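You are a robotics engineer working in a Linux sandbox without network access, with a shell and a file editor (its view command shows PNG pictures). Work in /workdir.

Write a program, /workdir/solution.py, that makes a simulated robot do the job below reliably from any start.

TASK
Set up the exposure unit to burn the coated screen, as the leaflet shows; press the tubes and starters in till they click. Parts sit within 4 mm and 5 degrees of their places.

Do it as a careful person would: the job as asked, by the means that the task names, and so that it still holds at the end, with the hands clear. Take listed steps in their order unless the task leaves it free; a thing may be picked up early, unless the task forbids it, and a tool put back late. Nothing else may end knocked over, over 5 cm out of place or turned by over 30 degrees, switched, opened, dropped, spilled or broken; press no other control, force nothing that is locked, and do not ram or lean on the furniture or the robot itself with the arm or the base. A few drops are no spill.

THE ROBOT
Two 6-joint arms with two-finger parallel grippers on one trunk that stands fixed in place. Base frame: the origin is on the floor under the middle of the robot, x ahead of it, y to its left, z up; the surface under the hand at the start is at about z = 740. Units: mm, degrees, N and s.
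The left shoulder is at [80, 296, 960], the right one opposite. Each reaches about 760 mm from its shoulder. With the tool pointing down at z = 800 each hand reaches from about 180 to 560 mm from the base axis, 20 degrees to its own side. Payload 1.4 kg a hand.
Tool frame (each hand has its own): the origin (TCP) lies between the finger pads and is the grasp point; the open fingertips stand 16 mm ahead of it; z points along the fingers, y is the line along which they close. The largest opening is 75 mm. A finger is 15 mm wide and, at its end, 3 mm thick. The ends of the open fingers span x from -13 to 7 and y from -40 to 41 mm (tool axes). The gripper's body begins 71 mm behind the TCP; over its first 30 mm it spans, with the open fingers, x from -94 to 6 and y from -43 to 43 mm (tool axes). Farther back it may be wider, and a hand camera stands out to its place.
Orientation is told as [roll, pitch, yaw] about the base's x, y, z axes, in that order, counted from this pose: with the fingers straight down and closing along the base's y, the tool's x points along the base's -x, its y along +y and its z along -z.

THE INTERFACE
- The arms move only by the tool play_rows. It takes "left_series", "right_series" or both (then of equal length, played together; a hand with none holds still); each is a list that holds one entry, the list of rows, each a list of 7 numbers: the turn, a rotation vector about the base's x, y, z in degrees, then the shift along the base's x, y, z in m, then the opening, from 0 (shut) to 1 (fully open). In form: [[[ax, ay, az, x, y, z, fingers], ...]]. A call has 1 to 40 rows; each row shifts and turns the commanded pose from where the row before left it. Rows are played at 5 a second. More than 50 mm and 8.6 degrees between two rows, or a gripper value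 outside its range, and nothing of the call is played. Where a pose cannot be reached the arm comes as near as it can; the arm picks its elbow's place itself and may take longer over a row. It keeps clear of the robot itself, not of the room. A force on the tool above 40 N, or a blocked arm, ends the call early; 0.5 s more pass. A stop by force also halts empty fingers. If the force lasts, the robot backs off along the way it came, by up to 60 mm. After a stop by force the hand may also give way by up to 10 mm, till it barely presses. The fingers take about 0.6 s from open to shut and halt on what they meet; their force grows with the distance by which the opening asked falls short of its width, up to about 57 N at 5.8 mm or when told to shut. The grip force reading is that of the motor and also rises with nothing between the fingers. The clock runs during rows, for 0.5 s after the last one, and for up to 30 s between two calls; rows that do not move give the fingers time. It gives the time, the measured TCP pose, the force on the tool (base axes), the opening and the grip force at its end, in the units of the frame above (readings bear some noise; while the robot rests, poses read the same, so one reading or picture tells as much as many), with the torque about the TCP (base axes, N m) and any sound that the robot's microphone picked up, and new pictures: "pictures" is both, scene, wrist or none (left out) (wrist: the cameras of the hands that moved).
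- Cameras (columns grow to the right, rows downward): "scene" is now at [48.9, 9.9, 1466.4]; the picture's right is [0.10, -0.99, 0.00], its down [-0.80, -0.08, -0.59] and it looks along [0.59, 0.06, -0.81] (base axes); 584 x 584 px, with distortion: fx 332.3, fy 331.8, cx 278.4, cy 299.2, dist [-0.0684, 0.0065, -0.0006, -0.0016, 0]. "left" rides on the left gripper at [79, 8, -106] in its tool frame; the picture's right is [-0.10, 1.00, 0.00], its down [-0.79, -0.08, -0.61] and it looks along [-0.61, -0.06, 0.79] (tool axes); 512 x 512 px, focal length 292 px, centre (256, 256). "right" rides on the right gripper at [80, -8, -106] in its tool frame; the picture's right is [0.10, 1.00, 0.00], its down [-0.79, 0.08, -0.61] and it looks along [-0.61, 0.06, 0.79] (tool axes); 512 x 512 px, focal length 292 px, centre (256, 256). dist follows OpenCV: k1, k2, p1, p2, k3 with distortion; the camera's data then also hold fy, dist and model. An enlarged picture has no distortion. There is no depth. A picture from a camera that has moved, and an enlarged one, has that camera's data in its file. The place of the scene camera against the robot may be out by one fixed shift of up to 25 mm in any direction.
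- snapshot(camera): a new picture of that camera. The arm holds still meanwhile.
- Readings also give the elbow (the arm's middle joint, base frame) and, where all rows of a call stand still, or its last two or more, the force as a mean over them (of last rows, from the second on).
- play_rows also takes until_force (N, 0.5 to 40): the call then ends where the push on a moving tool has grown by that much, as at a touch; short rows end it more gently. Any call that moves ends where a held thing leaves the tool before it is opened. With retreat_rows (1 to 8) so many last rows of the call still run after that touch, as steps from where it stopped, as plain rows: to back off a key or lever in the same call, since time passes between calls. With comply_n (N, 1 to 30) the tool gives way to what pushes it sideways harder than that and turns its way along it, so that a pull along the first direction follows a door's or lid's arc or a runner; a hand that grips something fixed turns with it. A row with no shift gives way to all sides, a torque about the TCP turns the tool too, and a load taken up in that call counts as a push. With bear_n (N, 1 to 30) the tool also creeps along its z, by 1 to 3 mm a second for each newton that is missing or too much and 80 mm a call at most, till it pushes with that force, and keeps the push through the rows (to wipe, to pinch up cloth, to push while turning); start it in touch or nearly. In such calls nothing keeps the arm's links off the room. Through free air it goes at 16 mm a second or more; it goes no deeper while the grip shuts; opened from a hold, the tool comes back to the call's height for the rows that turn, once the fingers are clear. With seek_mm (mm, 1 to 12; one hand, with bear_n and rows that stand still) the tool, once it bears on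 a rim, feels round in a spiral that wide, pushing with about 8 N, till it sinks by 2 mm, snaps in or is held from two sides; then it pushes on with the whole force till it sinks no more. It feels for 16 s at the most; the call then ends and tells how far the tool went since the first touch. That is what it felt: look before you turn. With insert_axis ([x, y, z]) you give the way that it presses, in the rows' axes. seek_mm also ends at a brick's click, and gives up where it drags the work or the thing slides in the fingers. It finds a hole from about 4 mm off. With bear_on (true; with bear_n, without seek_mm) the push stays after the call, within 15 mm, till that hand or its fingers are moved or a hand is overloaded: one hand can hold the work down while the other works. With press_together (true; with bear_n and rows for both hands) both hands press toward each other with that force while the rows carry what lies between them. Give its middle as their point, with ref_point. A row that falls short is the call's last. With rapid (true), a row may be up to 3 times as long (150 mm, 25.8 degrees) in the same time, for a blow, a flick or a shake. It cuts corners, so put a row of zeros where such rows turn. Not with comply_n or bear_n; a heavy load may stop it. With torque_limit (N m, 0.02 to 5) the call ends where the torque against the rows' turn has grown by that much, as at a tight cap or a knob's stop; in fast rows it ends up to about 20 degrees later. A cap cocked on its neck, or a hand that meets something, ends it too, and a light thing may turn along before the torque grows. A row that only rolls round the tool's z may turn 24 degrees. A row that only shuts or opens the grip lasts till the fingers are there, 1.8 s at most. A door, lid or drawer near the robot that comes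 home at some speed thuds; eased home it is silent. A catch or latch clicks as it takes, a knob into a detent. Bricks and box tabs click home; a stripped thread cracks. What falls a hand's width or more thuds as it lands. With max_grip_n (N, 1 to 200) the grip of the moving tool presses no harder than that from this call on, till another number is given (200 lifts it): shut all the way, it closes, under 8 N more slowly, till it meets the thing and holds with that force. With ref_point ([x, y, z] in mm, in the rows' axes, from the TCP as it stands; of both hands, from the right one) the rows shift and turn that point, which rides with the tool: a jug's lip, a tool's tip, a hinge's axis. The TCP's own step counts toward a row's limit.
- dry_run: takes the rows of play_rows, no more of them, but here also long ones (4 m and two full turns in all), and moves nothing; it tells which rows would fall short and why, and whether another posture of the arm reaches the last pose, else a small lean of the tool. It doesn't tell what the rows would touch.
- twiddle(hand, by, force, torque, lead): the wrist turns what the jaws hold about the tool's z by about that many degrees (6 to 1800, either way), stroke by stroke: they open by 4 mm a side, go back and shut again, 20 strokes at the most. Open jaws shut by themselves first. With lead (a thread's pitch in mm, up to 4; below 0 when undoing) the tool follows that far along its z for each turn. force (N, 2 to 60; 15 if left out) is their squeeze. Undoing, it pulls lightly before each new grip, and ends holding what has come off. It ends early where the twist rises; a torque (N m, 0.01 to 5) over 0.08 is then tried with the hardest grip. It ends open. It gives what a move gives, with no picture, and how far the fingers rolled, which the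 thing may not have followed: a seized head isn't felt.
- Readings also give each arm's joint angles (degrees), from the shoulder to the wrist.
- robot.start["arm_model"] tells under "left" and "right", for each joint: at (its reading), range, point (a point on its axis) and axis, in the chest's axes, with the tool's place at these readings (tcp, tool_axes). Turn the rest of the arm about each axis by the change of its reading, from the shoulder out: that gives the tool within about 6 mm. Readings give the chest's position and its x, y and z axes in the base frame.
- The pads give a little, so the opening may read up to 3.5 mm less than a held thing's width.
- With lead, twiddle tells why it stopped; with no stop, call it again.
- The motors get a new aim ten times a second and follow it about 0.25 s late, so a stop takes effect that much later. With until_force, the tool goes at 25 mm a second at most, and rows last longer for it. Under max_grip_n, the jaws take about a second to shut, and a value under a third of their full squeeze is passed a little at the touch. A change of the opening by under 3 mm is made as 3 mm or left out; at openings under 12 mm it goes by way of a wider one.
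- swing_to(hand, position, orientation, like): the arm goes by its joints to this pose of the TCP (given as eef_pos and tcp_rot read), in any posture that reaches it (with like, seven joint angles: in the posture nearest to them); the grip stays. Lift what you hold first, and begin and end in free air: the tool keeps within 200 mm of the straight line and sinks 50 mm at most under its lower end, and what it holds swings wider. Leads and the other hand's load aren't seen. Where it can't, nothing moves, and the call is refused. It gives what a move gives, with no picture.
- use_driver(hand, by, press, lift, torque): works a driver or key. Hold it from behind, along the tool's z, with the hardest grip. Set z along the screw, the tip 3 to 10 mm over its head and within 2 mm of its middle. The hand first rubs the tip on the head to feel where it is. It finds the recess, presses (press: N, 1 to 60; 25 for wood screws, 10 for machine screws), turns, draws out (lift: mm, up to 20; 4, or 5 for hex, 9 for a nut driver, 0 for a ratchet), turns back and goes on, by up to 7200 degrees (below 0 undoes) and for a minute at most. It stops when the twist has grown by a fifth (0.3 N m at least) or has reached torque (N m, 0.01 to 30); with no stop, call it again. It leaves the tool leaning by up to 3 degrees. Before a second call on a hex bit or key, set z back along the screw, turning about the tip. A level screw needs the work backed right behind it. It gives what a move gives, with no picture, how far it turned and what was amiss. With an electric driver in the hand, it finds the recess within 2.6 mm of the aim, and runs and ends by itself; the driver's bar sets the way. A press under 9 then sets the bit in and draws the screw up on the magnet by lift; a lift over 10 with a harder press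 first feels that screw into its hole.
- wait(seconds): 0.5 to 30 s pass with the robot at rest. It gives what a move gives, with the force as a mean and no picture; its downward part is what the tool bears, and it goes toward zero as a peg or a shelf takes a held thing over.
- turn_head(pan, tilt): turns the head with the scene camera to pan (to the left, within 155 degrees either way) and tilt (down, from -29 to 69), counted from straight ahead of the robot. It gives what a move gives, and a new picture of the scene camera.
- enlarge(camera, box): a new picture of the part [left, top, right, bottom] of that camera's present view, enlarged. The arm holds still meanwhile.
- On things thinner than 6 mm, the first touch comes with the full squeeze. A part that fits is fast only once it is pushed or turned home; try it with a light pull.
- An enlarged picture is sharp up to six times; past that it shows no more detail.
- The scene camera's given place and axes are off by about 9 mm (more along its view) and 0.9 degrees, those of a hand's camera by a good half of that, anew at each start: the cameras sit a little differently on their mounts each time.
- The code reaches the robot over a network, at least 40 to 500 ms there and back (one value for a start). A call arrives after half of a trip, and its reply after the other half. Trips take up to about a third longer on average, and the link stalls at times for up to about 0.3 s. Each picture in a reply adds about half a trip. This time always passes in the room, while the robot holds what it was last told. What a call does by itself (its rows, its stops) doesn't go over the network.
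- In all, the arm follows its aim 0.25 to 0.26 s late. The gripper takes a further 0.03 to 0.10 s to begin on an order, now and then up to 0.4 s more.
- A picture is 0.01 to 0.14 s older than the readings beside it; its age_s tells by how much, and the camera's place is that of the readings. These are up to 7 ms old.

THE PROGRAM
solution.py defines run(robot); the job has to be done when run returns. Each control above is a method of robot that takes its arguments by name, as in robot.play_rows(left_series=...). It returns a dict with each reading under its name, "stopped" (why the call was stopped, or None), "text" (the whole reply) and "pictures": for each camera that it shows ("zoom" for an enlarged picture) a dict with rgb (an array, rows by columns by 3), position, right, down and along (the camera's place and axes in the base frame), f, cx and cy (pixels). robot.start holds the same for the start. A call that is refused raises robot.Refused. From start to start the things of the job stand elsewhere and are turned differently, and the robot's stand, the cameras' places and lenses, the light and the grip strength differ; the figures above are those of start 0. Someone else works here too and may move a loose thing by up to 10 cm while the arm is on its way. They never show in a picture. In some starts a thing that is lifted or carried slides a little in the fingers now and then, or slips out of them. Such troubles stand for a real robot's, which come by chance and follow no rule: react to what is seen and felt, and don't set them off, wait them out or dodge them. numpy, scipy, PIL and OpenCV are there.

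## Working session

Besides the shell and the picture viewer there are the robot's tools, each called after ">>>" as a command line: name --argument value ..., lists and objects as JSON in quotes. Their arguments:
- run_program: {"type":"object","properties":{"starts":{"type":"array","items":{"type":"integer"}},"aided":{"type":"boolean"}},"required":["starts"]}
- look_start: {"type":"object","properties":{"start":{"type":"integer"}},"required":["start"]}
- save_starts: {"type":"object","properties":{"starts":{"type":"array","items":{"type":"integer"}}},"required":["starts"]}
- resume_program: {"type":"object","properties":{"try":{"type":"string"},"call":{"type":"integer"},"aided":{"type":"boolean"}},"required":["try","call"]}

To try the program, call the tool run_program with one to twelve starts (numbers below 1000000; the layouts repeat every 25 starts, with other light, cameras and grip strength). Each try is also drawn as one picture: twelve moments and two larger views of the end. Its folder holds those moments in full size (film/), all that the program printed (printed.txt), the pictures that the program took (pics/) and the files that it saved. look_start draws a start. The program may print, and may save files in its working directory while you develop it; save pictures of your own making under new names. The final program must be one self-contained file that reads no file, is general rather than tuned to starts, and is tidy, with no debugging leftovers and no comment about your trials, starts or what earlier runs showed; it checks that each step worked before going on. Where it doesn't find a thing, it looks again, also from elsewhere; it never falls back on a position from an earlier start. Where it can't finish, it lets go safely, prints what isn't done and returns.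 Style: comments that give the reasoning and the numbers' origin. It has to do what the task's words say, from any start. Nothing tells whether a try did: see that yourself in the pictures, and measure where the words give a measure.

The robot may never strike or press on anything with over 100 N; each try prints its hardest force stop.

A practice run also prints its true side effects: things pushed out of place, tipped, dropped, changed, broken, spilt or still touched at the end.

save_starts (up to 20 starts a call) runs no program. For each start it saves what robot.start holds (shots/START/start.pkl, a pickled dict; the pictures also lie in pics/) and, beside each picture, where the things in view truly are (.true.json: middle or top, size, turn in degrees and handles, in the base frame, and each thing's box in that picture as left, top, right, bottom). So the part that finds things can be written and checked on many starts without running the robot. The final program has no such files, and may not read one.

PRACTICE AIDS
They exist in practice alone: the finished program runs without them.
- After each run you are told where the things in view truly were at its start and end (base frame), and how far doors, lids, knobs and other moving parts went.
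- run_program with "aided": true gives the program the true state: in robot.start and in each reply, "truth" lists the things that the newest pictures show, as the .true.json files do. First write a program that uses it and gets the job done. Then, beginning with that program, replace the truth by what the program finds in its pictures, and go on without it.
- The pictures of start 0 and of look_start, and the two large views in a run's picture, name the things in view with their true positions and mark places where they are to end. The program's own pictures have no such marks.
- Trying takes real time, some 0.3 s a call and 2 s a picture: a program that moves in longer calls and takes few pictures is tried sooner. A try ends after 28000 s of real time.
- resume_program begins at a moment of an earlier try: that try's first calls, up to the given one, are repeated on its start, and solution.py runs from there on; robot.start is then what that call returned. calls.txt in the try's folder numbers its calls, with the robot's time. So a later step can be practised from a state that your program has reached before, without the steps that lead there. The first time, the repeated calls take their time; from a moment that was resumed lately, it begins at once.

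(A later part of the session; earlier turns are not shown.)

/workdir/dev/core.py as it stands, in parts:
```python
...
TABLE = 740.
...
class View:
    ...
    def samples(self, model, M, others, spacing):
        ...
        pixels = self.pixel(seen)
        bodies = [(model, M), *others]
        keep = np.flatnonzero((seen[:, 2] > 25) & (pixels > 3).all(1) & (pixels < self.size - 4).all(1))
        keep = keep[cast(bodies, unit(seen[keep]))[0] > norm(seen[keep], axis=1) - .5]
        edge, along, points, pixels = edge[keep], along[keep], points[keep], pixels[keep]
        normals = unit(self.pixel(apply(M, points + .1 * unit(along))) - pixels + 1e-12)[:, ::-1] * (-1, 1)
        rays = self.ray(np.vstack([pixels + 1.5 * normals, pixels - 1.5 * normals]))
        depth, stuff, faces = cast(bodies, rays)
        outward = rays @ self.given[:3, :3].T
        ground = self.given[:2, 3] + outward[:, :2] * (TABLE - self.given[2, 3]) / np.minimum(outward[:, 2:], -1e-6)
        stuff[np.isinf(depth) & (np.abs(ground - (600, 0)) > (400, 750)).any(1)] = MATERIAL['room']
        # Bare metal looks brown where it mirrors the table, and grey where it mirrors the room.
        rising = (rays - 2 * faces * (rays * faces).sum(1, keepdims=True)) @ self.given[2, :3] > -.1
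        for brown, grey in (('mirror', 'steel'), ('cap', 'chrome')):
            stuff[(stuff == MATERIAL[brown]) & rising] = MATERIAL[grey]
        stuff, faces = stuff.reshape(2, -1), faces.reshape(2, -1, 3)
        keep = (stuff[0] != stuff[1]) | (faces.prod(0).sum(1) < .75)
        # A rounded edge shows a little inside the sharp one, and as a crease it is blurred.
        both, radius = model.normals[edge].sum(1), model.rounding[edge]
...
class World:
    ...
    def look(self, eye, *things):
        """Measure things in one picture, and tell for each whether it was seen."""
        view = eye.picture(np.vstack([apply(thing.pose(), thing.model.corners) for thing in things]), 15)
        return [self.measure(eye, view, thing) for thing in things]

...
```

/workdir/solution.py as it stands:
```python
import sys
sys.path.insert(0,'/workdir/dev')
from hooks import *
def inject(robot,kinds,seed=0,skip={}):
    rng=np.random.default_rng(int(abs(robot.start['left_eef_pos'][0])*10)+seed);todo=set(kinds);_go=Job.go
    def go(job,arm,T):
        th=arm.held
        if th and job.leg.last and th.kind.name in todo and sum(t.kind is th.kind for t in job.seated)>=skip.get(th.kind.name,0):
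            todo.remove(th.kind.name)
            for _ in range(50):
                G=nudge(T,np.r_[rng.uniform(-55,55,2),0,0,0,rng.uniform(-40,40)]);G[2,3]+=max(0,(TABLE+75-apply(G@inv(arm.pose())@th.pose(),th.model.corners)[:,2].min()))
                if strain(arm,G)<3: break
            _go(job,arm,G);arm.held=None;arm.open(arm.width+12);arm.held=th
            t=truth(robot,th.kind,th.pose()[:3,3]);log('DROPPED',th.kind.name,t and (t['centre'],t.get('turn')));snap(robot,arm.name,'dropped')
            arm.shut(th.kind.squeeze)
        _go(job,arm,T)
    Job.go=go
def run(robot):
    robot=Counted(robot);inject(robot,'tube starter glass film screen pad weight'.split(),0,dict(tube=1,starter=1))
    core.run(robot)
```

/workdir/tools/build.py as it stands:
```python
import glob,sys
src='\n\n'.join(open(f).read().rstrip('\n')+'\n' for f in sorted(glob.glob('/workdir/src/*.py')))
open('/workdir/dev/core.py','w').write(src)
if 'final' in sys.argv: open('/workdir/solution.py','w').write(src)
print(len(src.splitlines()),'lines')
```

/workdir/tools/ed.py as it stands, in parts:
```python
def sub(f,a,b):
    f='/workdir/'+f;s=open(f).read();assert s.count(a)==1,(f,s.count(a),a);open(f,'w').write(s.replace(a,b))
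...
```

```bash
cd /workdir && cat src/70_world.py
```

```text
# ------------------------------------------------------------------------------------------------
# The world as the robot knows it, and the looks that keep it up to date.
# ------------------------------------------------------------------------------------------------

REGION = (200, 900, -720, 720)  # x and y of the table, as far as the arms reach and a little more
MAYBE, SURE = .4, .55  # true fits score 0.6 to 0.95 in a sharp picture, chance ones mostly under 0.45


def near_box(points, reach, low, high):
    """Which of the points (3, n) are within their reach of a box."""
    i = np.flatnonzero(points[2] - reach < high[2])
    for k in range(3):
        i = i[np.abs(points[k, i] - (low[k] + high[k]) / 2) < reach[i] + (high[k] - low[k]) / 2]
    return i


def clearance(points, room, bodies, limit=20):
    """The least distance, up to the limit, from each set of points (..., k, 3) to the table and the bodies."""
    flat, room = np.ascontiguousarray(points.reshape(-1, 3).T), np.broadcast_to(room, points.shape[:-1]).ravel()
    free = np.minimum(flat[2] - TABLE, room + limit)
    low, high = flat.min(1, initial=1e4) - 70, flat.max(1, initial=-1e4) + 70
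    for model, T in bodies:
        corners = apply(T, model.corners)
        if (corners.max(0) > low).all() and (corners.min(0) < high).all():
            near = near_box(flat, free.clip(0), corners.min(0), corners.max(0))
            local, nearest = T[:3, :3].T @ (flat[:, near] - T[:3, 3:]), free[near]
            for (planes, _, _), box in zip(model.solids if len(near) else (), model.boxes):
                i = near_box(local, nearest.clip(0), *box)
                nearest[i] = np.minimum(nearest[i], (planes[:, :3] @ local[:, i] + planes[:, 3:]).max(0))
            free[near] = nearest
    return (free - room).reshape(points.shape[:-1]).min(-1)


class World:
    def __init__(self, robot):
        self.belief = Belief()
        self.head = Head(robot, self.belief)
        self.arms = [Arm(robot, self.belief, name) for name in ('left', 'right')]
        self.case, self.leaflet = Thing(self.belief, CASE), Thing(self.belief, LEAFLET)
        self.boards = [Thing(self.belief, BOARD), Thing(self.belief, LAMP_BOARD)]
        self.parts = [Thing(self.belief, kind) for kind, count in PARTS.items() for _ in range(count)]
        self.edge, self.random = REGION[0], np.random.default_rng(0)

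    def things(self, *without):
        """All that has been found and not been lost since."""
        return [thing for thing in (self.case, self.leaflet, *self.boards, *self.parts) if thing.known() and thing not in without]

    def lost(self):
        return [thing for thing in (self.case, *self.parts) if thing.lost]

    def bodies(self, *without):
        """Models and poses of all that the hands must keep clear of.

        That includes what is too far out to be looked at: a wall may stand from 300 mm beyond the
        middle of the left board, and laundry lies beyond the right one and the parts around it.
        """
        bodies = [(thing.model, thing.pose()) for thing in self.things(*without)] + [(DECK, LEVEL)]
        if not self.boards[0].lost:
            left, right = (board.pose()[1, 3] for board in self.boards)
            right = min([right - 270] + [thing.pose()[1, 3] - 55 for thing in self.things() if not thing.carrier])
            bodies += [(WALL, shift(y=left + 300)), (LAUNDRY, shift(y=right))]
        return bodies

    def around(self, eye, view, thing):
        """What may hide the thing or lie behind it, in the camera's frame. Boards are wood like the table."""
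        to_camera = inv(eye.camera(view))
        bodies = [(other.model, other.pose()) for other in self.things(thing, *self.boards)]
        bodies += [(hand_model(round(arm.width)), arm.pose()) for arm in self.arms]
        return [(model, to_camera @ T) for model, T in bodies]

    def expect(self, eye, view, thing):
        return self.belief.expect(lambda x: inv(eye.correction(x) @ view.given) @ thing.pose(x))

    def learn(self, eye, view, thing, fit):
        """The filter trusts a fit only as far as the model is true (0.15 mm) and edges are sharp (half a pixel)."""
        M, slopes = self.expect(eye, view, thing)
        distance = norm(M[:3, 3])
        error = np.hypot(.15, .5 * distance / view.f)
        noise = spread([error] * 3, [np.degrees(1.5 * error / thing.model.radius)] * 3)
        noise[:3, :3] += np.outer(M[:3, 3], M[:3, 3]) * (error / thing.model.radius) ** 2
        measured = slopes, noise, fit.info, fit.pull + fit.info @ gap(fit.M, M)
        if self.belief.surprise(*measured) > 20:  # more than the robot's errors explain, so the thing has moved
            if fit.score < SURE:
                return False
            thing.doubt(thing.freedom())
        self.belief.learn(*measured)
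        return True

    def look(self, eye, *things):
        """Measure things in one picture, and tell for each whether it was seen."""
        view = eye.picture(np.vstack([apply(thing.pose(), thing.model.corners) for thing in things]), 15)
        return [self.measure(eye, view, thing) for thing in things]

    def measure(self, eye, view, thing):
        """Fit a thing where it should be and, unless that is plainly right, where it may have got to."""
        M, slopes = self.expect(eye, view, thing)
        cov = 2 * slopes @ self.belief.P @ slopes.T + spread([.7] * 6)
        others = self.around(eye, view, thing)
        fit = locate(view, thing.model, M, cov, others)
        if fit.score < .8:
            wider = locate(view, thing.model, M, cov + turned(thing.freedom(), eye.camera()[:3, :3].T), others)
            if wider.score > max(fit.score + .03, SURE):
                fit = wider
        if fit.score < (SURE if np.trace(cov[:2, :2]) > 50 else MAYBE) or fit.count < 25:  # chance needs room
            return False
        return self.learn(eye, view, thing, fit)

    def calibrate_camera(self, arm):
        """Find where the hand's camera sits on the tool, from the fingertips in its picture."""
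        view = arm.picture(apply(arm.pose(), block(-25, 7, -45, 45, -28, TIP)), 10)
        M, slopes = self.belief.expect(lambda x: inv(arm.correction(x) @ view.given) @ arm.pose(x))
        fit = locate(view, fingertips(round(arm.width, 1)), M, 2 * slopes @ self.belief.P @ slopes.T)
        if fit.score > SURE:
            self.belief.learn(slopes, spread(.3, .3, .5, .3, .3, .3), fit.info, fit.pull + fit.info @ gap(fit.M, M))
        return fit.score > SURE

    def overview(self, pan, tilt):
        """An overhead view of the table, from the scene camera's picture and eight enlargements."""
        views = [self.head.face(pan, tilt)]
        xs, ys = np.linspace(*REGION[:2], 3), np.linspace(*REGION[2:], 5)
        for x, y in itertools.product(range(2), range(4)):
            views.append(self.head.picture(block(*xs[x:x + 2], *ys[y:y + 2], TABLE, TABLE + 1), 15))
        return overhead(views, self.head.camera(), REGION)

    def survey(self, eye, top):
        """Search an overhead view for all that is not yet found or has been lost."""
        for kind in (CASE, LEAFLET, *PARTS):
            if kind is TUBE and self.boards[0].lost:
                self.find_boards(eye, top)
            for effort in (1, 2, 3):
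                self.find(eye, top, kind, effort)
            if self.case.lost:
                return

    def find(self, eye, top, kind, effort):
        """Search for the lost things of one kind; those not found stay lost.

        Effort 1 is for things that lie level, on the table or 9 mm higher on a board; 2 for those that
        lean across a board's edge, small ones by 25 degrees; 3 for what has fallen into or on the case.
        """
        fixed, fallen = kind in (CASE, LEAFLET), effort == 3
        lost = [thing for thing in (self.case, self.leaflet, *self.parts)
                if thing.kind is kind and thing.lost and (thing.lifted or not fallen)]
        if not lost:
            return
        height, depth, lean = ((0, .1, .05) if fixed else (25 if kind.clicks else 70, 20, 20) if fallen
                               else (7, 5, 550 / kind.model.radius))
        tilts = np.r_[[LEVEL], turn(Y, (-lean, lean)), turn(X, (-lean, lean))][:2 * effort - 1]
        rests = shift(z=TABLE + height) @ yawed(kind.rests, np.clip(1100 / kind.model.radius, 4, 20), tilts)
        camera, possible = eye.camera(top), self.on_case if fallen else self.on_table
        candidates = (M for M in scan(top, kind.model, rests) if possible(kind, camera, M))
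        candidates = list(itertools.islice(candidates, 3 + 2 * len(lost) + 7 * fallen))
        if kind is GLASS:  # only its pins and the gaps between its guides tell its back from its front
            candidates += [M @ HALF_TURN[1] for M in candidates[:2]]
        cov = effort * spread(5, 5, 10, lean / 3 + 1, lean / 3 + 1, 5)

        def fit_in(view, M):
            return locate(view, kind.model, inv(view.given) @ top.given @ M, turned(cov, eye.camera(view)[:3, :3].T),
                          self.around(eye, view, None), 2 if effort == 1 else 8)

        for fit, rest in sorted(((fit_in(top, M), camera @ M) for M in candidates), key=lambda entry: -entry[0].score):
            if not lost or fit.score < MAYBE or not possible(kind, eye.camera(top), fit.M):
                continue
            if kind is LEAFLET:
                return self.pin(eye, top, self.leaflet, fit.M)
            view = eye.picture(apply(eye.camera(top) @ fit.M, kind.model.corners), 12)
            fit = fit_in(view, fit.M)
            if fit.score > SURE:
                thing = lost.pop()
                thing.put(nudge(rest, gap(eye.camera(view) @ fit.M, rest) * LEVEL_STEP),
                          spread(100, 100, depth, lean / 2, lean / 2, 20))
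                self.learn(eye, view, thing, fit)
                if not fixed:  # from afar, a small flaw of the model looks like a large change of distance
                    thing.doubt(spread(3, 3, 5, 2, 2, 1) * (1 + 3 * fallen))

    def on_table(self, kind, camera, M):
        """Whether a thing seen at M would be on the table, before the leaflet and not in another's place."""
        T = camera @ M
        for other in self.things(*self.boards):
            low, high = other.model.corners.min(0), other.model.corners.max(0)
            if other is self.leaflet:
                low, high = low - (60, 0, 0), high + (60, 500, 0)
            local = apply(inv(other.pose()) @ T, kind.core)
            if ((local > low - (0, 0, 10)) & (local < high)).all(1).any():
                return False
        return T[0, 3] > (self.case.pose()[0, 3] if kind is LEAFLET else self.edge - 10)

    def on_case(self, kind, camera, M):
        """Whether a thing seen at M would be at the case, and is not one of its kind that is known to be there."""
        rays = unit(apply(M, kind.core))
        for other in self.things():
            if other.kind is kind and np.isfinite(cast([(kind.model, inv(camera) @ other.pose())], rays)[0]).mean() > .5:
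                return False
        return (np.abs((inv(self.case.pose()) @ camera @ M)[:2, 3]) < np.add((114, 90), kind.model.radius)).all()

    def find_boards(self, eye, top):
        """Find the boards, and from them the table's edge, which is 215 mm before their middles."""
        camera, covered = eye.camera(top), np.zeros(top.rgb.shape[:2], np.uint8)
        for thing in self.things():
            pixels = top.pixel(apply(inv(camera) @ thing.pose(), thing.model.corners))
            cv2.fillConvexPoly(covered, cv2.convexHull(np.int32(pixels)), 1)
        for board, M in zip(self.boards, grained_boards(top, covered > 0)):
            fit = locate(top, board.model, M, spread(6, 6, 3, .3, .3, 1.5), self.around(eye, top, board), 6)
            self.pin(eye, top, board, fit.M)
        self.edge = np.mean([board.pose()[0, 3] for board in self.boards]) - 215

    def pin(self, eye, top, thing, M):
        """Put a roughly modelled thing on the table by its direction and yaw alone.

        That tells nothing about the camera, but lets the thing move along when the camera is corrected.
        """
        T, ray = eye.camera(top) @ M, unit(M[:3, 3])
        thing.put(shift(*T[:2, 3], TABLE) @ turn(Z, heading(T[:3, 0])), spread(300, 300, .1, .05, .05, 30))
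        info = block_diag(np.eye(3) - np.outer(ray, ray), spread(0, 0, 1))
        expected, slopes = self.expect(eye, top, thing)
        self.belief.learn(slopes, spread(3, 3, 3, 1, 1, 1), info, info @ gap(M, expected))
```

```bash
cd /workdir && cat src/80_planning.py
```

```text
# ------------------------------------------------------------------------------------------------
# Planning: which arm takes a thing by which grip, where it is put down on the way to be gripped
# anew, and how high the hand travels.
# ------------------------------------------------------------------------------------------------

HOVER = 50  # mm between a grip or a seat and the place from which the hand looks and closes in
LIFT = 22  # mm that a thing is lifted straight up before it is carried, and held over its guides
GAPE, CROOKED_GAPE = 10, 46  # how much wider than a thing the fingers open for it
REGRIP = 4  # the cost of putting a thing down on the way; a plain, easy move costs about 2
FAIR = 3  # a seat that costs more needs the arm well stretched and the hand leaning by some 30 degrees


def backed(T, distance):
    """The tool drawn back between its own axis and the vertical, in the plane of its pads."""
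    x, z = T[..., :3, 0], T[..., :3, 2]
    return pose(p=distance * unit(unit(x * x[..., 2:] + z * z[..., 2:]) - z)) @ T


def strain(arm, T):
    """The cost of poses near a joint's stop or the arm's full stretch; infinite beyond them."""
    angles, spare = arm.angles_for(T)
    margin = np.minimum(angles - LOWEST, HIGHEST - angles).min(-1)
    margin = np.minimum(margin, 75 + arm.side * angles[..., 0])  # farther across it would meet the other arm
    rear = T[..., :3, :] @ (105, 0, -119, 1)  # the corner of the hand's camera, which must keep off the robot's stand
    free = (margin > 2) & (spare > 7) & ((rear[..., 0] > 178) | (rear[..., 2] > 908))
    return np.where(free, 2 * np.exp(-margin.clip(0) / 6) + 8 * np.exp(-spare.clip(0) / 12), np.inf)


def grip_costs(arms, kind, P, bodies, seat=False, crooked=None):
    """The cost [arm, grip] of holding a thing at P, and which of its like turns gives that cost.

    Without bodies only level ground is minded, which is much quicker. `crooked` turns the grips.
    At a seat, the hand's camera should look from above, for it cannot judge distance as finely.
    """
    tools = P @ kind.alike @ (kind.grips if crooked is None else crooked @ kind.grips)[:, None]
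    lean = angle_between(tools[..., :3, 2], -Z)
    g, s = np.nonzero(lean < 66)
    T = tools[g, s]
    cost = (1 + seat) * np.array([strain(arm, T) for arm in arms]) + (lean[g, s] / 40) ** 2 + kind.costs[g] / 2
    cost += seat * (angle_between(T[:, :3, :3] @ (-79, 0, 106), -Z) / 72) ** 12
    ground = apply(P, kind.model.corners)[:, 2].min()
    for width in np.unique(kind.widths):
        i = np.flatnonzero(np.isfinite(cost).any(0) & (kind.widths[g] == width))
        apart, shut = hand_points(width + (GAPE if crooked is None else CROOKED_GAPE)), hand_points(width)
        free = (T[i, 2, :3] @ apart[0].T + T[i, 2, 3:] - apart[1]).min(1) - ground
        for (points, room), near in () if bodies is None else ((apart, bodies + [(kind.model, P)]), (shut, bodies)):
            clear = free > -2
            free[clear] = np.minimum(free[clear], clearance(apply(T[i[clear]], points), room, near, 4.5))
        # The soft arm can brush past something by 2 mm, but only if there is no other way.
        cost[:, i] += np.where(free > .5, 4 * np.exp(-free.clip(0, 4.5) / 2), np.where(free > -2, 20 - 2 * free, np.inf))
    for arm, row in zip(arms, cost):
        i = np.isfinite(row)
        row[i] += .3 * (strain(arm, backed(T[i], HOVER)) + strain(arm, shift(z=LIFT + seat * kind.entry) @ T[i]))
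    table = np.full((len(arms), *lean.shape), np.inf, np.float32)
    table[:, g, s] = cost
    return table.min(2), table.argmin(2)


def swivel(grip, degrees):
    """A turn of a thing about the upright line through the fingertips of a grip."""
    tips = pose(p=grip[..., :3, 3] + TIP * grip[..., :3, 2])
    return tips @ turn(Z, degrees) @ inv(tips)


def crooked_costs(arms, P, bodies, costs):
    """Better grips of the film at P, and their turns.

    Its bar often lies far off and across the arm, where the hand cannot lean along it to reach.
    But the film is so light that fingers which come down crooked swing it round as they close.
    """
    twists, sheet = np.zeros(costs.shape), FILM.filling[FILM.filling[:, 2] == 0] + 5 * Z
    for twist in (-50, -35, -20, 20, 35, 50):
        cost = grip_costs(arms, FILM, P, bodies, crooked=swivel(FILM.grips, twist))[0] + 1 + abs(twist) / 25
        for g in np.flatnonzero((cost < costs).any(0)):
            swept = apply(P @ swivel(FILM.grips[g], np.linspace(0, twist, 9)[1:]), sheet)
            cost[:, g] += 0 if clearance(swept, 0, bodies, 5).min() > 3 else np.inf
        twists[cost < costs] = twist
        costs = np.minimum(cost, costs)
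    return costs, twists


class Ground:
    """A map, at 2 mm a cell, of how far each place on the table is from what lies there."""

    def __init__(self, world, thing):
        def distance(things):
            free = np.ones((500, 750), np.uint8)
            for corners in things:
                cv2.fillConvexPoly(free, cv2.convexHull(np.stack(self.cell(corners)[::-1], -1)), 0)
            return 2 * (cv2.distanceTransform(free, cv2.DIST_L2, 5) - cv2.distanceTransform(1 - free, cv2.DIST_L2, 5))

        self.boards = distance(apply(board.pose(), board.model.corners) for board in world.boards)
        cradles = [apply(board.pose(), points) for board in world.boards for *_, points in board.model.solids[1:]]
        self.free = distance([apply(T, model.corners) for model, T in world.bodies(thing, *world.boards)]
                             + cradles + [block(0, world.edge + 5, -750, 750, 0, 0)])

    @staticmethod
    def cell(points):
        return np.int32(np.clip(points[..., 0] / 2, 0, 499)), np.int32(np.clip(points[..., 1] / 2 + 375, 0, 749))

    def spots(self, kind, rests):
        """Poses in which a thing would lie level and clear of others: well on a board, or off both."""
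        grid = np.stack(np.meshgrid(np.arange(240, 701, 20), np.arange(-560, 561, 20), TABLE), -1).reshape(-1, 3)
        inside = -self.boards[self.cell(grid)]
        poses = pose(p=grid + np.outer(inside > 0, 9 * Z))[:, None] @ rests
        cells = self.cell(apply(poses, kind.filling))
        level = (inside[:, None] > 35) | (self.boards[cells].min(-1) > 18)
        return poses[level & (self.free[cells].min(-1) > 20)]


class Leg:
    """One move of a thing. hold and approach are the tool's pose on it, after and before the fingers close."""

    def __init__(self, arm, thing, hold, twist, width, target, last, cost):
        self.arm, self.thing, self.hold, self.width = arm, thing, hold, width
        self.approach, self.opening = swivel(hold, twist) @ hold, width + (CROOKED_GAPE if twist else GAPE)
        self.target, self.last, self.cost = target, last, cost
        self.origin, self.returns = None, 0  # where the thing was taken from, and the tries to put it back there


def settled(world, thing):
    """The pose of a thing, raised if it was measured as lying a little in the table or a board."""
    boards = [(board.model, board.pose()) for board in world.boards]
    return shift(z=-clearance(apply(thing.pose(), thing.model.corners), 0, boards, 0)) @ thing.pose()


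def plan(world, thing, goal, whim=0.):
    """The first leg of the cheapest way to the goal, by way of up to two places on the table.

    whim scatters the costs of the grips, so that what has failed is not simply done again.
    """
    kind, bodies = thing.kind, world.bodies(thing)

    def weigh(P, bodies):
        return [table.ravel() for table in grip_costs(world.arms, kind, P, bodies, P is goal)]

    places = [settled(world, thing), goal]
    costs, turns = (list(column) for column in zip(*(weigh(P, bodies) for P in places)))
    twists = np.zeros(len(costs[0]))
    if kind is FILM:
        costs[0], twists = (table.ravel() for table in crooked_costs(world.arms, places[0], bodies, costs[0].reshape(2, -1)))
    costs[0] = costs[0] + whim * world.random.random(len(twists))
    route, total = [], (costs[0] + costs[1]).min()
    if total > REGRIP + 3 and np.isfinite(costs[0]).any() and np.isfinite(costs[1]).any():
        ground = Ground(world, thing)
        for rest in kind.rests:
            for P in world.random.permutation(ground.spots(kind, yawed([rest], 30)))[:240 // len(kind.rests)]:
                for column, entry in zip((places, costs, turns), (P, *weigh(P, None))):
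                    column.append(entry)
        costs, checked = np.array(costs, np.float32), {0, 1}
        legs = np.array([(costs + row).min(1) for row in costs]) + REGRIP * (1 - np.eye(len(costs)))
        while True:  # check the places on the best route against all bodies, until it has no unchecked ones
            totals = legs[0][:, None] + np.where(np.eye(len(legs)), 0, legs) + legs[1] - REGRIP
            totals[:2], totals[:, :2] = np.inf, np.inf
            stops = np.unravel_index(totals.argmin(), totals.shape)
            if totals[stops] >= total:
                break
            if checked.issuperset(stops):
                route, total = stops, totals[stops]
                break
            for k in set(stops) - checked:
                checked.add(k)
                costs[k], turns[k] = weigh(places[k], bodies)
                legs[k] = legs[:, k] = (costs + costs[k]).min(1) + REGRIP
    if not np.isfinite(total):
        return None
    stop = route[0] if len(route) else 1
    best = (costs[0] + costs[stop]).argmin()
    arm, grip = divmod(best, len(kind.grips))
    before, after = (kind.alike[turns[k][best]] for k in (0, stop))
    return Leg(world.arms[arm], thing, before @ kind.grips[grip], twists[best], kind.widths[grip],
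               places[stop] @ after @ inv(before), stop == 1, total)


def seats(C):
    """The kind and pose of each part in the finished unit, with the case at C."""
    poses = {CASE: C}
    for kind, below, local in STEPS:
        poses[kind] = poses[below] @ local
        yield kind, poses[kind]


def hardest_seat(world, C, limit=np.inf):
    """The cost of the hardest seat with the case at C; it gives up as soon as that is over the limit."""
    bodies, worst = world.bodies(world.case, *world.parts) + [(CASE.model, C)], 0
    for kind, P in seats(C):
        if worst < limit:
            worst = max(worst, grip_costs(world.arms, kind, P, bodies, True)[0].min())
        bodies.append((kind.model, P))
    return worst


def rehearse(world, C):
    """The cost of each part's way with the case at C. Round ones always find room to be gripped anew."""
    world, costs = copy.copy(world), []
    world.case, world.parts = world.case.imagined(C), [part for part in world.parts if not part.lost]
    waiting = list(world.parts)
    for kind, P in seats(C):
        for part in [part for part in waiting if part.kind is kind][:1]:
            if kind.round:
                costs.append(grip_costs(world.arms, kind, settled(world, part), world.bodies(part))[0].min())
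            else:
                costs.append(leg.cost if (leg := plan(world, part, P)) else np.inf)
            waiting.remove(part)
            world.parts[world.parts.index(part)] = part.imagined(P)
    return np.minimum(costs, 200)


def plan_drag(world):
    """A drag of the case that makes the job easier by more than it costs, or None."""
    C, ground, bodies = world.case.pose(), Ground(world, world.case), world.bodies(world.case)
    hardest, ways = hardest_seat(world, C), rehearse(world, C)
    if hardest < FAIR and (ways < 30).all():
        return None
    best, leg, first = hardest + ways.sum() / 10 - 1, None, grip_costs(world.arms, CASE, C, bodies)[0]
    for yaw in (0, -12, 12, -25, 25):  # for each turn the place with the easiest seats, at 1 for 200 mm of way
        least, choice = 20, None
        for x, y in itertools.product(range(-20, 181, 20), (0, -20, 20, -40, 40)):
            step = np.array([-x, y, 0, 0, 0, yaw])
            cells = ground.cell(apply(nudge(C, np.linspace(0, step, 8)), CASE.filling))
            room = np.minimum(ground.free[cells], ground.boards[cells]).min(1)
            if step.any() and room[1:].min() > min(room[0] - 3, 12):
                target, effort = nudge(C, step), norm(step * (1, 2, 1, 1, 1, 2)) / 200
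                cost = effort + hardest_seat(world, target, least - effort)
                if cost < least and (grips := first + grip_costs(world.arms, CASE, target, bodies)[0]).min() < 20:
                    least, choice = cost, (target, *np.unravel_index(grips.argmin(), grips.shape))
        if choice and (total := least + rehearse(world, choice[0]).sum() / 10) < best:
            target, arm, grip = choice
            best, leg = total, Leg(world.arms[arm], world.case, CASE.grips[grip], 0, CASE.widths[grip], target, True, least)
    return leg


def travel(world, arm, angles):
    """Move an arm by its joints, raised on the way as far as is needed to keep 20 mm off everything."""
    points, room = hand_points(round(arm.opening if arm.held is None else arm.width))
    if arm.held is not None:
        load = apply(inv(arm.pose()) @ arm.held.pose(), arm.held.kind.filling)
        points, room = np.r_[points, load], np.r_[room, .02 * norm(load, axis=1)]
    bodies, paths = world.bodies(arm.held), []
    for rise in (0, 4, 8, 13, 20, 30, 45):  # degrees of the upper arm, some 8 mm each; the wrist keeps the hand's pitch
        lift = np.array([0, -rise, 0, rise, 0, 0])
        corners = np.array([arm.angles, *np.clip([arm.angles + lift, angles + lift], LOWEST + 2, HIGHEST - 2), angles])
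        path = np.vstack([np.linspace(a, b, int((np.abs(b - a) / (3, 3, 3, 5, 5, 7)).max()) + 2)[1:]
                          for a, b in zip(corners, corners[1:]) if (a != b).any()] + [angles])
        free = clearance(apply(arm.pose(angles=np.r_[[arm.angles], path]), points), room, bodies)
        paths.append((min(free[1:].min() - min(free[0], free[-1]) + 1, 0), -rise, path))
        if paths[-1][0] == 0:
            break
    arm.follow(max(paths, key=lambda entry: entry[:2])[2])


def outlooks(world, arms, point, distance):
    """Arms and tool poses that have a point that far ahead: the easiest, and the easiest from another side."""
    T = (shift(*point) @ turn(Z, np.arange(0, 360, 20))[:, None] @ turn(Y, np.arange(-60, 61, 15)) @ DOWN
         @ shift(z=-distance)).reshape(-1, 4, 4)
    points, room = hand_points(75)
    cost = np.array([strain(arm, T) for arm in arms]) + (angle_between(T[:, :3, 2], -Z) / 40) ** 2
    cost[:, clearance(apply(T, points), room, world.bodies(), 40) < 30] = np.inf
    found = []
    while len(found) < 2 and np.isfinite(cost).any():
        arm, k = np.unravel_index(cost.argmin(), cost.shape)
        found.append((arms[arm], T[k]))
        cost[:, angle_between(T[:, :3, 1], T[k, :3, 1]) < 70] += 5
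    return found
```

```bash
cd /workdir && cat src/90_job.py; cat dev/hooks.py
```

```text
# ------------------------------------------------------------------------------------------------
# The job.
# ------------------------------------------------------------------------------------------------

class Job:
    def __init__(self, robot):
        self.world = World(robot)
        self.pan = robot.start['head pan, tilt'][0]  # the head starts out facing the work
        self.troubles = Trouble, robot.Refused, np.linalg.LinAlgError
        self.seated = []  # the things that are in place, in the order of the steps
        self.chosen = None  # the thing that is on its way there
        self.drags = 0
        self.leg = None  # from the moment a hand sets out for a thing until it has let go again

    def park(self, *arms):
        """Raise arms out of the scene camera's view and of each other's way."""
        for arm in arms:
            angles = np.array([20. * arm.side, -15, -20, -10, 0, 0])
            if np.abs(angles - arm.angles).max() > 10:
                travel(self.world, arm, angles)

    def go(self, arm, T):
        self.park(*(other for other in self.world.arms if other is not arm))
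        travel(self.world, arm, arm.angles_for(T)[0])

    def watch(self, arms, thing, *more):
        """Look at a thing from close by, and then from another side; tells each time whether it was seen."""
        middle = apply(thing.pose(), thing.model.centres).mean(0)
        for arm, T in outlooks(self.world, arms, middle, 60 + thing.model.radius / 2):
            arm.open(75)
            self.go(arm, T)
            yield self.world.look(arm, *more, thing)[-1]

    def inspect(self, thing):
        thing.lost = thing.lost or not any(self.watch(self.world.arms, thing))

    def overviews(self):
        """Overhead views: by the head at three angles, and then by the hands over the case and all the table."""
        world = self.world
        for pan, tilt in ((0, 58), (18, 64), (-18, 52)):
            self.park(*world.arms)
            yield world.head, world.overview(self.pan + pan, tilt)
        if not world.boards[0].lost:
            spots = [(world.case.pose()[:2, 3], 2)]
            spots += [((world.edge + x, y), 1) for x in (330, 130) for y in (0, -250, 250, -450, 450)]
            for spot, sides in spots:
                for arm, T in outlooks(world, world.arms, (*spot, TABLE), 190)[:sides]:
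                    arm.open(75)
                    self.go(arm, T)
                    region = np.repeat(spot, 2) + (-170, 170, -170, 170)
                    yield arm, overhead([arm.picture(block(*region, TABLE, TABLE + 1))], arm.camera(), region)

    def search(self):
        """Find all that is lost, and make sure of each find from close by."""
        world, views = self.world, self.overviews()
        while (lost := world.lost()) and (view := next(views, None)):
            world.survey(*view)
            if world.case in lost and not world.case.lost:  # it is large and crisp, and so shows the arms' errors best
                world.case.lost = not any([seen for arm in world.arms for seen in self.watch([arm], world.case)])
            for thing in sorted(set(lost) & set(world.things(world.case)), key=lambda thing: -thing.pose()[1, 3]):
                self.inspect(thing)
        if world.case.lost:
            raise Trouble('the case cannot be found')

    def grip(self, leg):
        """Close the fingers on a thing. Gives False if it no longer lies as the leg was planned for."""
        world, arm, thing, planned = self.world, leg.arm, leg.thing, leg.thing.pose()
        self.leg = leg
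        arm.open(leg.opening)
        self.go(arm, backed(planned @ leg.approach, HOVER))
        for distances in ((22,), (12, 5, 0)):
            if not world.look(arm, thing)[0]:
                raise Trouble(f'the {thing.kind.name} is not where it was')
            if displacement(thing.kind, thing.pose(), planned) > 5:
                self.let_go()
                return False
            for distance in distances:  # short steps, each of which makes up for the last one's miss
                arm.move(backed(thing.pose() @ leg.approach, distance))
        for _ in range(2):  # friction may hold the hand up, and at their very tips the fingers have no hold
            if gap(arm.pose(), thing.pose() @ leg.approach)[2] > 1:
                arm.move(thing.pose() @ leg.approach)
        arm.shut(thing.kind.squeeze)
        if not -4.5 < arm.width - leg.width < 2:
            raise Trouble(f'the fingers missed the {thing.kind.name}')
        return True

    def lift(self):
        leg, arm, thing = self.leg, self.leg.arm, self.leg.thing
        leg.origin = arm.pose(), apply(thing.pose(), thing.model.corners)[:, 2].min()
        thing.put(thing.pose() @ leg.approach @ inv(leg.hold), spread(1.5, 1.5, 1.5, 2, 2, 2), arm)
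        arm.held, thing.lifted = thing, True
        for height in (LIFT, LIFT + 10):  # the first move shows how far the arm sags under the load
            arm.move(shift(z=height) @ leg.origin[0])
        self.world.look(arm, thing)

    def let_go(self, T=None):
        """Open the fingers and draw back. A held thing is left at T."""
        arm, opening = self.leg.arm, self.leg.opening
        if arm.held:
            arm.held.put(T, spread(2, 2, 2, 2, 2, 2))
        arm.held, start = None, arm.pose()
        arm.open(opening)
        self.leg = None
        for distance in (20, HOVER):
            arm.move(backed(start, distance), free=distance > 20)

    def lower(self, support):
        """Bring the held thing down on its target, which may be a seat on a support."""
        world, leg, arm, thing, kind = self.world, self.leg, self.leg.arm, self.leg.thing, self.leg.thing.kind
        supports, entry = ([*dict.fromkeys((world.case, support))], kind.entry) if support else ([], 0)
        local = inv(support.pose()) @ leg.target if support else None

        def target(height=0):
            return shift(z=height) @ (support.pose() @ local if support else leg.target)

        def goal(height):
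            return target(height) @ inv(thing.pose()) @ arm.pose()

        self.go(arm, goal(entry + LIFT))
        for _ in range(3):
            seen = world.look(arm, *supports, thing)[:-1]
            arm.move(goal(entry + 13))
            if support and not any(seen + world.look(arm, *supports, thing)[:-1]):
                raise Trouble(f'the place for the {kind.name} cannot be seen')
            points, room = hand_points(round(arm.width))
            if clearance(apply(goal(0), points), room, world.bodies(thing)) < -3 or strain(arm, goal(0)) == np.inf:
                raise Trouble(f'the {kind.name} has slid too far in the fingers')
            # Friction holds the arm back by some 3 mm either way, so it is lined up on the way down only.
            for height in entry + np.array([9, 5.5, 2.5]):
                arm.move(goal(height))
                if displacement(kind, thing.pose(), target(), (1, 1, 0)) < 1.3:
                    break
            for height in np.linspace(entry, -3, int(entry / 5) + 2):
                arm.move(goal(height), 10, free=False)
                if gap(arm.pose(), goal(height))[2] > 7:
                    break
            if support:
                self.feel(goal(0))
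            if not support or self.press(goal(0)):
                arm.move(shift(z=-1) @ arm.pose(), 10, free=False)
                return self.let_go(target())
            arm.move(goal(entry + LIFT), free=False)
        raise Trouble(f'the {kind.name} does not go in')

    def feel(self, T):
        """While the hand is held up above T, bear down with 2 N and rub in widening circles, turning to and fro."""
        arm = self.leg.arm
        circle = [np.array([np.cos(a), np.sin(a), 0, 0, 0, 0]) for a in np.radians(range(0, 360, 45))]
        for radius, way in itertools.product((2, 4, 6, 8), (1, -1)):  # friction takes up some 3 mm of that
            above = gap(arm.pose(), T)[2]
            if above > 2 and not arm.held.clicked:
                twist = np.array([0, 0, 0, 0, 0, .5 * way * (not arm.held.kind.round)])
                arm.send([arm.bearing(nudge(shift(z=above) @ T, radius * (point + twist)), 2) for point in circle], 20)

    def press(self, T):
        """Tell whether the held thing is home; one that clicks is pressed harder and harder until it does."""
        arm, thing = self.leg.arm, self.leg.thing
        if not thing.kind.clicks:
            return gap(arm.pose(), T)[2] < 3
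        for force in (6, 9, 12, 16, 20, 24, 28, 32, 36):  # the robot would stop at 40 N
            if thing.clicked or force > 6 and gap(arm.pose(), T)[2] > 4:
                break
            with contextlib.suppress(Blocked):
                arm.push(T, force)
        return thing.clicked

    def carry(self, leg, support):
        """Make one leg. Tells whether the thing has been heard or seen to be in its seat on the support."""
        world, arm, thing = self.world, leg.arm, leg.thing
        local = inv(support.pose()) @ leg.target
        if not self.grip(leg):
            return False
        self.lift()
        self.lower(support if leg.last else None)
        if not leg.last:
            if not world.look(arm, thing)[0]:
                self.inspect(thing)
            return False
        if thing.clicked:
            return True
        supports, seen = [*dict.fromkeys((world.case, support))], False
        for sight in itertools.chain([world.look(arm, *supports, thing)[-1]], self.watch(world.arms, thing, *supports)):
            seen |= sight
            if sight and displacement(thing.kind, thing.pose(), support.pose() @ local) < 4:
                return True
        thing.lost = not seen
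        raise Trouble(f'the {thing.kind.name} does not lie in its place')

    def drag(self, leg):
        """Slide the case by its wall. Each short step leans harder by what the last one fell short."""
        arm, case = leg.arm, leg.thing
        if self.grip(leg):
            start, before, lead = arm.pose(), case.pose(), np.zeros(6)
            way = gap(leg.target @ inv(before) @ start, start) * LEVEL_STEP
            for part in np.minimum(1, np.arange(1, stride(way) / 8 + 4) * 8 / stride(way)):
                arm.move(nudge(start, part * way + lead), 8, free=False)
                lead += part * way - gap(arm.pose(), start) * LEVEL_STEP
            arm.move(arm.pose(), 8, free=False)
            case.put(nudge(before, gap(arm.pose() @ inv(start) @ before, before) * LEVEL_STEP), spread(8, 8, .1, .05, .05, 5))
            self.let_go()
            self.inspect(case)

    def empty_hand(self):
        """End a leg that went wrong. What is still loose in the fingers goes back to where it was taken from."""
        arm, thing = self.leg.arm, self.leg.thing
        arm.send([arm.aim(arm.angles)], rest=3)
        if arm.held and not thing.clicked and self.leg.returns < 2:
            self.leg.returns += 1
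            T, ground = self.leg.origin
            lowest = apply(T @ inv(arm.pose()) @ thing.pose(), thing.model.corners)[:, 2].min()
            T = shift(z=max(ground - lowest, 0)) @ T
            arm.move(shift(z=thing.kind.entry + LIFT) @ arm.pose(), free=False)
            self.go(arm, shift(z=LIFT) @ T)
            for height in (10, 4, -2):
                arm.move(shift(z=height) @ T, free=height > 5)
        self.let_go(thing.pose())

    def attempt(self, action, *arguments):
        """Repeat an action until it is done, setting things right after each trouble."""
        failures, suspects = 0, []
        for _ in range(20):
            try:
                if self.leg:
                    suspects = [self.leg.thing, self.world.case]
                    self.empty_hand()
                while suspects:
                    self.inspect(suspects.pop())
                if action(*arguments, failures):
                    return
            except self.troubles as trouble:
                print('Trying again:', trouble)
                failures += 1
                if failures == 8:
                    break
        raise Trouble('it went wrong too often')

    def prepare(self, failures):
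        """Find everything, and bring the case within easy reach."""
        self.search()
        leg = plan_drag(self.world) if failures < 3 and self.drags < 3 else None
        if leg:
            self.drags += 1
            self.drag(leg)
        return not leg

    def advance(self, failures):
        """Make one more leg toward the next step; tells whether that has completed it."""
        world, (kind, below, local) = self.world, STEPS[len(self.seated)]
        support = next(thing for thing in (world.case, *self.seated) if thing.kind is below)
        if not (self.chosen and self.chosen.clicked):
            self.search()
            things = [thing for thing in world.things(*self.seated) if thing.kind is kind]
            legs = []
            for group in ([thing for thing in things if thing.lifted], things):  # first what may lie in the others' way
                legs = legs or [leg for thing in group if (leg := plan(world, thing, support.pose() @ local, failures))]
            if not legs:
                raise Trouble(f'there is no {kind.name} that can be brought to its place')
            leg = min(legs, key=lambda leg: leg.cost)
            self.chosen = leg.thing
            if not self.carry(leg, support):
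                return False
        self.chosen.put(support.pose() @ local, spread(1, 1, .2, .2, .2, .6), support)
        self.seated.append(self.chosen)
        self.chosen = None
        return True

    def work(self):
        for arm in self.world.arms:
            self.world.calibrate_camera(arm)
        self.attempt(self.prepare)
        while len(self.seated) < len(STEPS):
            self.attempt(self.advance)

    def rest(self, failures):
        self.park(*self.world.arms)
        return True


def run(robot):
    job = Job(robot)
    for action in (job.work, lambda: job.attempt(job.rest)):
        try:
            action()
        except job.troubles as trouble:
            print('Giving up:', trouble)
    left = [kind.name for kind, _, _ in STEPS[len(job.seated):]]
    print('Not put in: ' + ', '.join(left) if left else 'The exposure unit is set up.')
"""debug hooks: logs to log.txt, overlays to ov/, checkpoints to ck_*.pkl"""
from dbg import *
import core,os,builtins,io,traceback
LOG=open('log.txt','w',buffering=1);os.makedirs('ov',exist_ok=True)
def log(*a): builtins.print(*a,file=LOG)
N=[0];last={};CALLS=[0];DATA=[]
class Counted:
    def __init__(s,r): s._r=r;s.start=r.start;s.Refused=r.Refused
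    def __getattr__(s,n):
        f=getattr(s._r,n)
        def g(**k):
            CALLS[0]+=1;r=f(**k);last['r']=r
            if r.get('truth'): last['truth']=r['truth']
            return r
        return g
_loc=core.locate
def loc(view,model,M,cov,others=(),starts=3):
    f=_loc(view,model,M,cov,others,starts);last.setdefault('fits',[]).append((view,model,M,f,others));return f
core.locate=loc
def sd(th):
    _,S=th.belief.expect(th.pose);return np.sqrt(np.diag(S@th.belief.P@S.T))
_m=World.measure
def measure(w,eye,view,thing,*a,**k):
    last['fits']=[];before=thing.pose();r=_m(w,eye,view,thing,*a,**k)
    view,model,M,f,others=max(last['fits'],key=lambda e:e[3].score);last.setdefault('drawn',[]).append((model,f.M,others,thing.kind.name,f.score));last['view']=view
    log(f'  look{N[0]+1}',eye.name,thing.kind.name,r,'sc',[round(float(e[3].score),2) for e in last['fits']],'n',f.count,'innov',turn6(gap(f.M,M),eye.camera()),'moved',gap(thing.pose(),before).round(1))
    return r
World.measure=measure
_look=World.look
def look(w,*a,**k):
    last['drawn']=[];r=_look(w,*a,**k);N[0]+=1;D=last['drawn']
    Image.fromarray(draw(last['view'],[d[:3] for d in D],text=f'{N[0]} '+' '.join('%s %.2f'%(d[3][:4],d[4]) for d in D))).save(f'ov/{N[0]:03d}.jpg',quality=88)
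    return r
def turn6(g,T): return np.r_[T[:3,:3]@g[:3],T[:3,:3]@g[3:]].round(1)
World.look=look
_cal=World.calibrate_camera
def cal(w,arm):
    last['fits']=[];r=_cal(w,arm);log('  fingers',arm.name,round(last['fits'][0][3].score,2),w.belief.x[arm.mount]);return r
World.calibrate_camera=cal
_note=Arm.note
def note(arm,r):
    _note(arm,r)
    if 'r' not in last: return
    snd=[l for l in r['text'].splitlines() if not l.startswith(('t:','left_','right_','chest','head','left joints','right joints','stops so far'))]
    log('   ',arm.name[0],'c%d t%.0f'%(CALLS[0],r['t']),'at',arm.reading[:3,3].round(1),'lag',gap(arm.command,arm.reading)[:3].round(1),(inverse(arm.side,arm.command)[0]-arm.angles).round(1),'sp%.0f'%inverse(arm.side,arm.reading)[1],'F',arm.force.round(0),'w',arm.width,*snd)
Arm.note=note
_push=Arm.push
def push(arm,T,f):
    try: _push(arm,T,f)
    finally: log('       push',f,'miss',gap(T,arm.pose()).round(1))
Arm.push=push
_disp=core.displacement
def disp(*a):
    r=_disp(*a);log('       displacement %.1f'%r,*a[3:]);return r
core.displacement=disp
_find=World.find
def find(w,eye,top,kind,effort):
    L=[t for t in (w.case,w.leaflet,*w.parts) if t.kind is kind and t.lost];last['fits']=[];_find(w,eye,top,kind,effort)
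    if L: log('  find',eye.name,kind.name,effort,[None if t.lost else t.pose()[:3,3].round() for t in L],[round(float(e[3].score),2) for e in last['fits']])
World.find=find
_survey=World.survey
def survey(w,eye,top):
    _survey(w,eye,top);N[0]+=1;cam=inv(eye.camera(top));log('  survey picture',N[0])
    Image.fromarray(draw(top,[(t.model,cam@t.pose(),[]) for t in w.things()])).save(f'ov/{N[0]:03d}.jpg',quality=88)
World.survey=survey
_move=Arm.move
def move(arm,T,*a,**k):
    _move(arm,T,*a,**k);log('       miss',gap(T,arm.pose()).round(1))
Arm.move=move
def traced(cls,name):
    f=getattr(cls,name)
    def g(*a,**k):
        show=lambda v:v.kind.name if isinstance(v,Thing) else v.name if isinstance(v,(Eye,Kind)) else 'Leg(%s %.1f last=%s lean %.0f)'%(v.arm.name,v.cost,v.last,angle_between((v.target@v.hold)[:3,2],-Z)) if isinstance(v,Leg) else '%.1f'%v if isinstance(v,float) else str(v) if isinstance(v,(int,str,bool,np.bool_,type(None))) else '.'
        log('>>',name,*map(show,a[1:]),'c%d'%CALLS[0],time.strftime('%H:%M:%S'))
        try: r=f(*a,**k)
        except Exception as e: log('!!',name,repr(e),'' if isinstance(e,Trouble) else traceback.format_exc());raise
        log('<<',name,show(r));return r
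    setattr(cls,name,g)
for n,f in list(vars(Job).items()):
    if callable(f) and n not in('__init__','go','park','watch','attempt','work','search'): traced(Job,n)
_att=Job.attempt
def attempt(job,action,*a):
    if not job.leg: checkpoint(job)
    return _att(job,action,*a)
Job.attempt=attempt
NAMES=dict(glass='plate',film='positive')
def truth(robot,kind,near):
    r=robot.snapshot(camera='scene');C=[t for t in r.get('truth',[]) if t['name'].endswith(NAMES.get(kind.name,kind.name))]
    return min(C,key=lambda t:norm(np.array(t['centre'])-near)) if C else None
def snap(robot,cam,name,w=None,point=None,size=80):
    if point is None: im=robot.snapshot(camera=cam)['pictures'][cam]['rgb']
    else: im=w.head.picture(np.array([point]),size).rgb
    N[0]+=1;Image.fromarray((255*(im/255.)**.75).astype(np.uint8)).save(f'ov/{N[0]:03d}.jpg',quality=88);log('  pic',N[0],name)
SHARED={k:v for k,v in vars(core).items() if isinstance(v,Kind)};SHARED.update({k+'.model':v.model for k,v in list(SHARED.items())})
def checkpoint(job,base=0):
    class P(pickle.Pickler):
        def persistent_id(s,o): return 'robot' if isinstance(o,Counted) else 'troubles' if o is job.troubles else next((k for k,v in SHARED.items() if v is o),None) if isinstance(o,(Kind,Model)) else None
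    P(open(f'ck_{CALLS[0]}.pkl','wb')).dump(job);log('CHECKPOINT',CALLS[0])
def restore(robot,path):
    class U(pickle.Unpickler):
        def persistent_load(s,k): return robot if k=='robot' else (Trouble,robot.Refused,np.linalg.LinAlgError) if k=='troubles' else SHARED[k]
    CALLS[0]=int(path.split('_')[-1][:-4]);return U(open(path,'rb')).load()

def resume(robot,path):
    robot=Counted(robot);job=restore(robot,path)
    try:
        if not job.seated: job.attempt(job.prepare)
        while len(job.seated)<len(STEPS): job.attempt(job.advance)
    except Trouble as t: print('Giving up',t)
    job.attempt(job.rest);print('seated',len(job.seated))
```

```bash
cd /workdir && cat > src/00_head.py <<'E'
"""Sets up the exposure unit: three tubes, three starters, glass, film, screen, pad and two weights.

Everything is found by laying the edges of solid models on the cameras' pictures. The same fits
keep correcting the arms' and cameras' errors, so that the hands can close in to about a millimetre.
Each part is gripped, looked at in the hand, lowered into its guides and checked: tubes and starters
by their click, all others by a look. After any trouble the hand is emptied, what is missing is
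searched for again, and the step is tried anew.
"""
E
python - <<'E'
import sys;sys.path.insert(0,"/workdir/tools");from ed import *
sub('40_vision',"""        outward = rays @ self.given[:3, :3].T
        ground = self.given[:2, 3] + outward[:, :2] * (TABLE - self.given[2, 3]) / np.minimum(outward[:, 2:], -1e-6)
""","""        sights = rays @ self.given[:3, :3].T
        ground = self.given[:2, 3] + sights[:, :2] * (TABLE - self.given[2, 3]) / np.minimum(sights[:, 2:], -1e-6)
""")
E
cat tools/ed.py; sed -i "s/src='\\\\n\\\\n'.join(open(f).read().rstrip('\\\\n')+'\\\\n' for f in sorted(glob.glob('\/workdir\/src\/\*.py')))/src='\\\\n\\\\n'.join(open(f).read().rstrip('\\\\n')+'\\\\n' for f in sorted(glob.glob('\/workdir\/src\/*.py'))).replace('\"\"\"\\\\n\\\\n\\\\nimport','\"\"\"\\\\nimport')/" tools/build.py; cat tools/build.py; python tools/build.py final; head -20 solution.py; grep -n "sights" solution.py
```

```text
def sub(f,a,b):
    f='/workdir/'+f;s=open(f).read();assert s.count(a)==1,(f,s.count(a),a);open(f,'w').write(s.replace(a,b))
def between(f,a,z,b):
    f='/workdir/'+f;s=open(f).read();assert s.count(a)==1,(f,s.count(a),a);i=s.index(a);j=s.index(z,i) if z else len(s);open(f,'w').write(s[:i]+b+s[j:])
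import glob,sys
src='\n\n'.join(open(f).read().rstrip('\n')+'\n' for f in sorted(glob.glob('/workdir/src/*.py'))).replace('"""\n\n\nimport','"""\nimport')
open('/workdir/dev/core.py','w').write(src)
if 'final' in sys.argv: open('/workdir/solution.py','w').write(src)
print(len(src.splitlines()),'lines')
1802 lines
"""Sets up the exposure unit: three tubes, three starters, glass, film, screen, pad and two weights.

Everything is found by laying the edges of solid models on the cameras' pictures. The same fits
keep correcting the arms' and cameras' errors, so that the hands can close in to about a millimetre.
Each part is gripped, looked at in the hand, lowered into its guides and checked: tubes and starters
by their click, all others by a look. After any trouble the hand is emptied, what is missing is
searched for again, and the step is tried anew.
"""
import contextlib
import copy
import functools
import itertools

import cv2
import numpy as np
from numpy.lib.stride_tricks import sliding_window_view
from scipy.linalg import block_diag
from scipy.spatial import ConvexHull
from scipy.spatial.transform import Rotation

  File "<stdin>", line 2, in <module>
  File "/workdir/tools/ed.py", line 2, in sub
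    f='/workdir/'+f;s=open(f).read();assert s.count(a)==1,(f,s.count(a),a);open(f,'w').write(s.replace(a,b))
                      ~~~~^^^
FileNotFoundError: [Errno 2] No such file or directory: '/workdir/40_vision'
```

```bash
cd /workdir && python - <<'E'
import sys;sys.path.insert(0,"/workdir/tools");from ed import *
sub('src/40_vision.py',"""        outward = rays @ self.given[:3, :3].T
        ground = self.given[:2, 3] + outward[:, :2] * (TABLE - self.given[2, 3]) / np.minimum(outward[:, 2:], -1e-6)
""","""        sights = rays @ self.given[:3, :3].T
        ground = self.given[:2, 3] + sights[:, :2] * (TABLE - self.given[2, 3]) / np.minimum(sights[:, 2:], -1e-6)
""")
E
python tools/build.py final; rm -rf /tmp/src_028; cp -r src /tmp/src_028
```

```text
1802 lines
```

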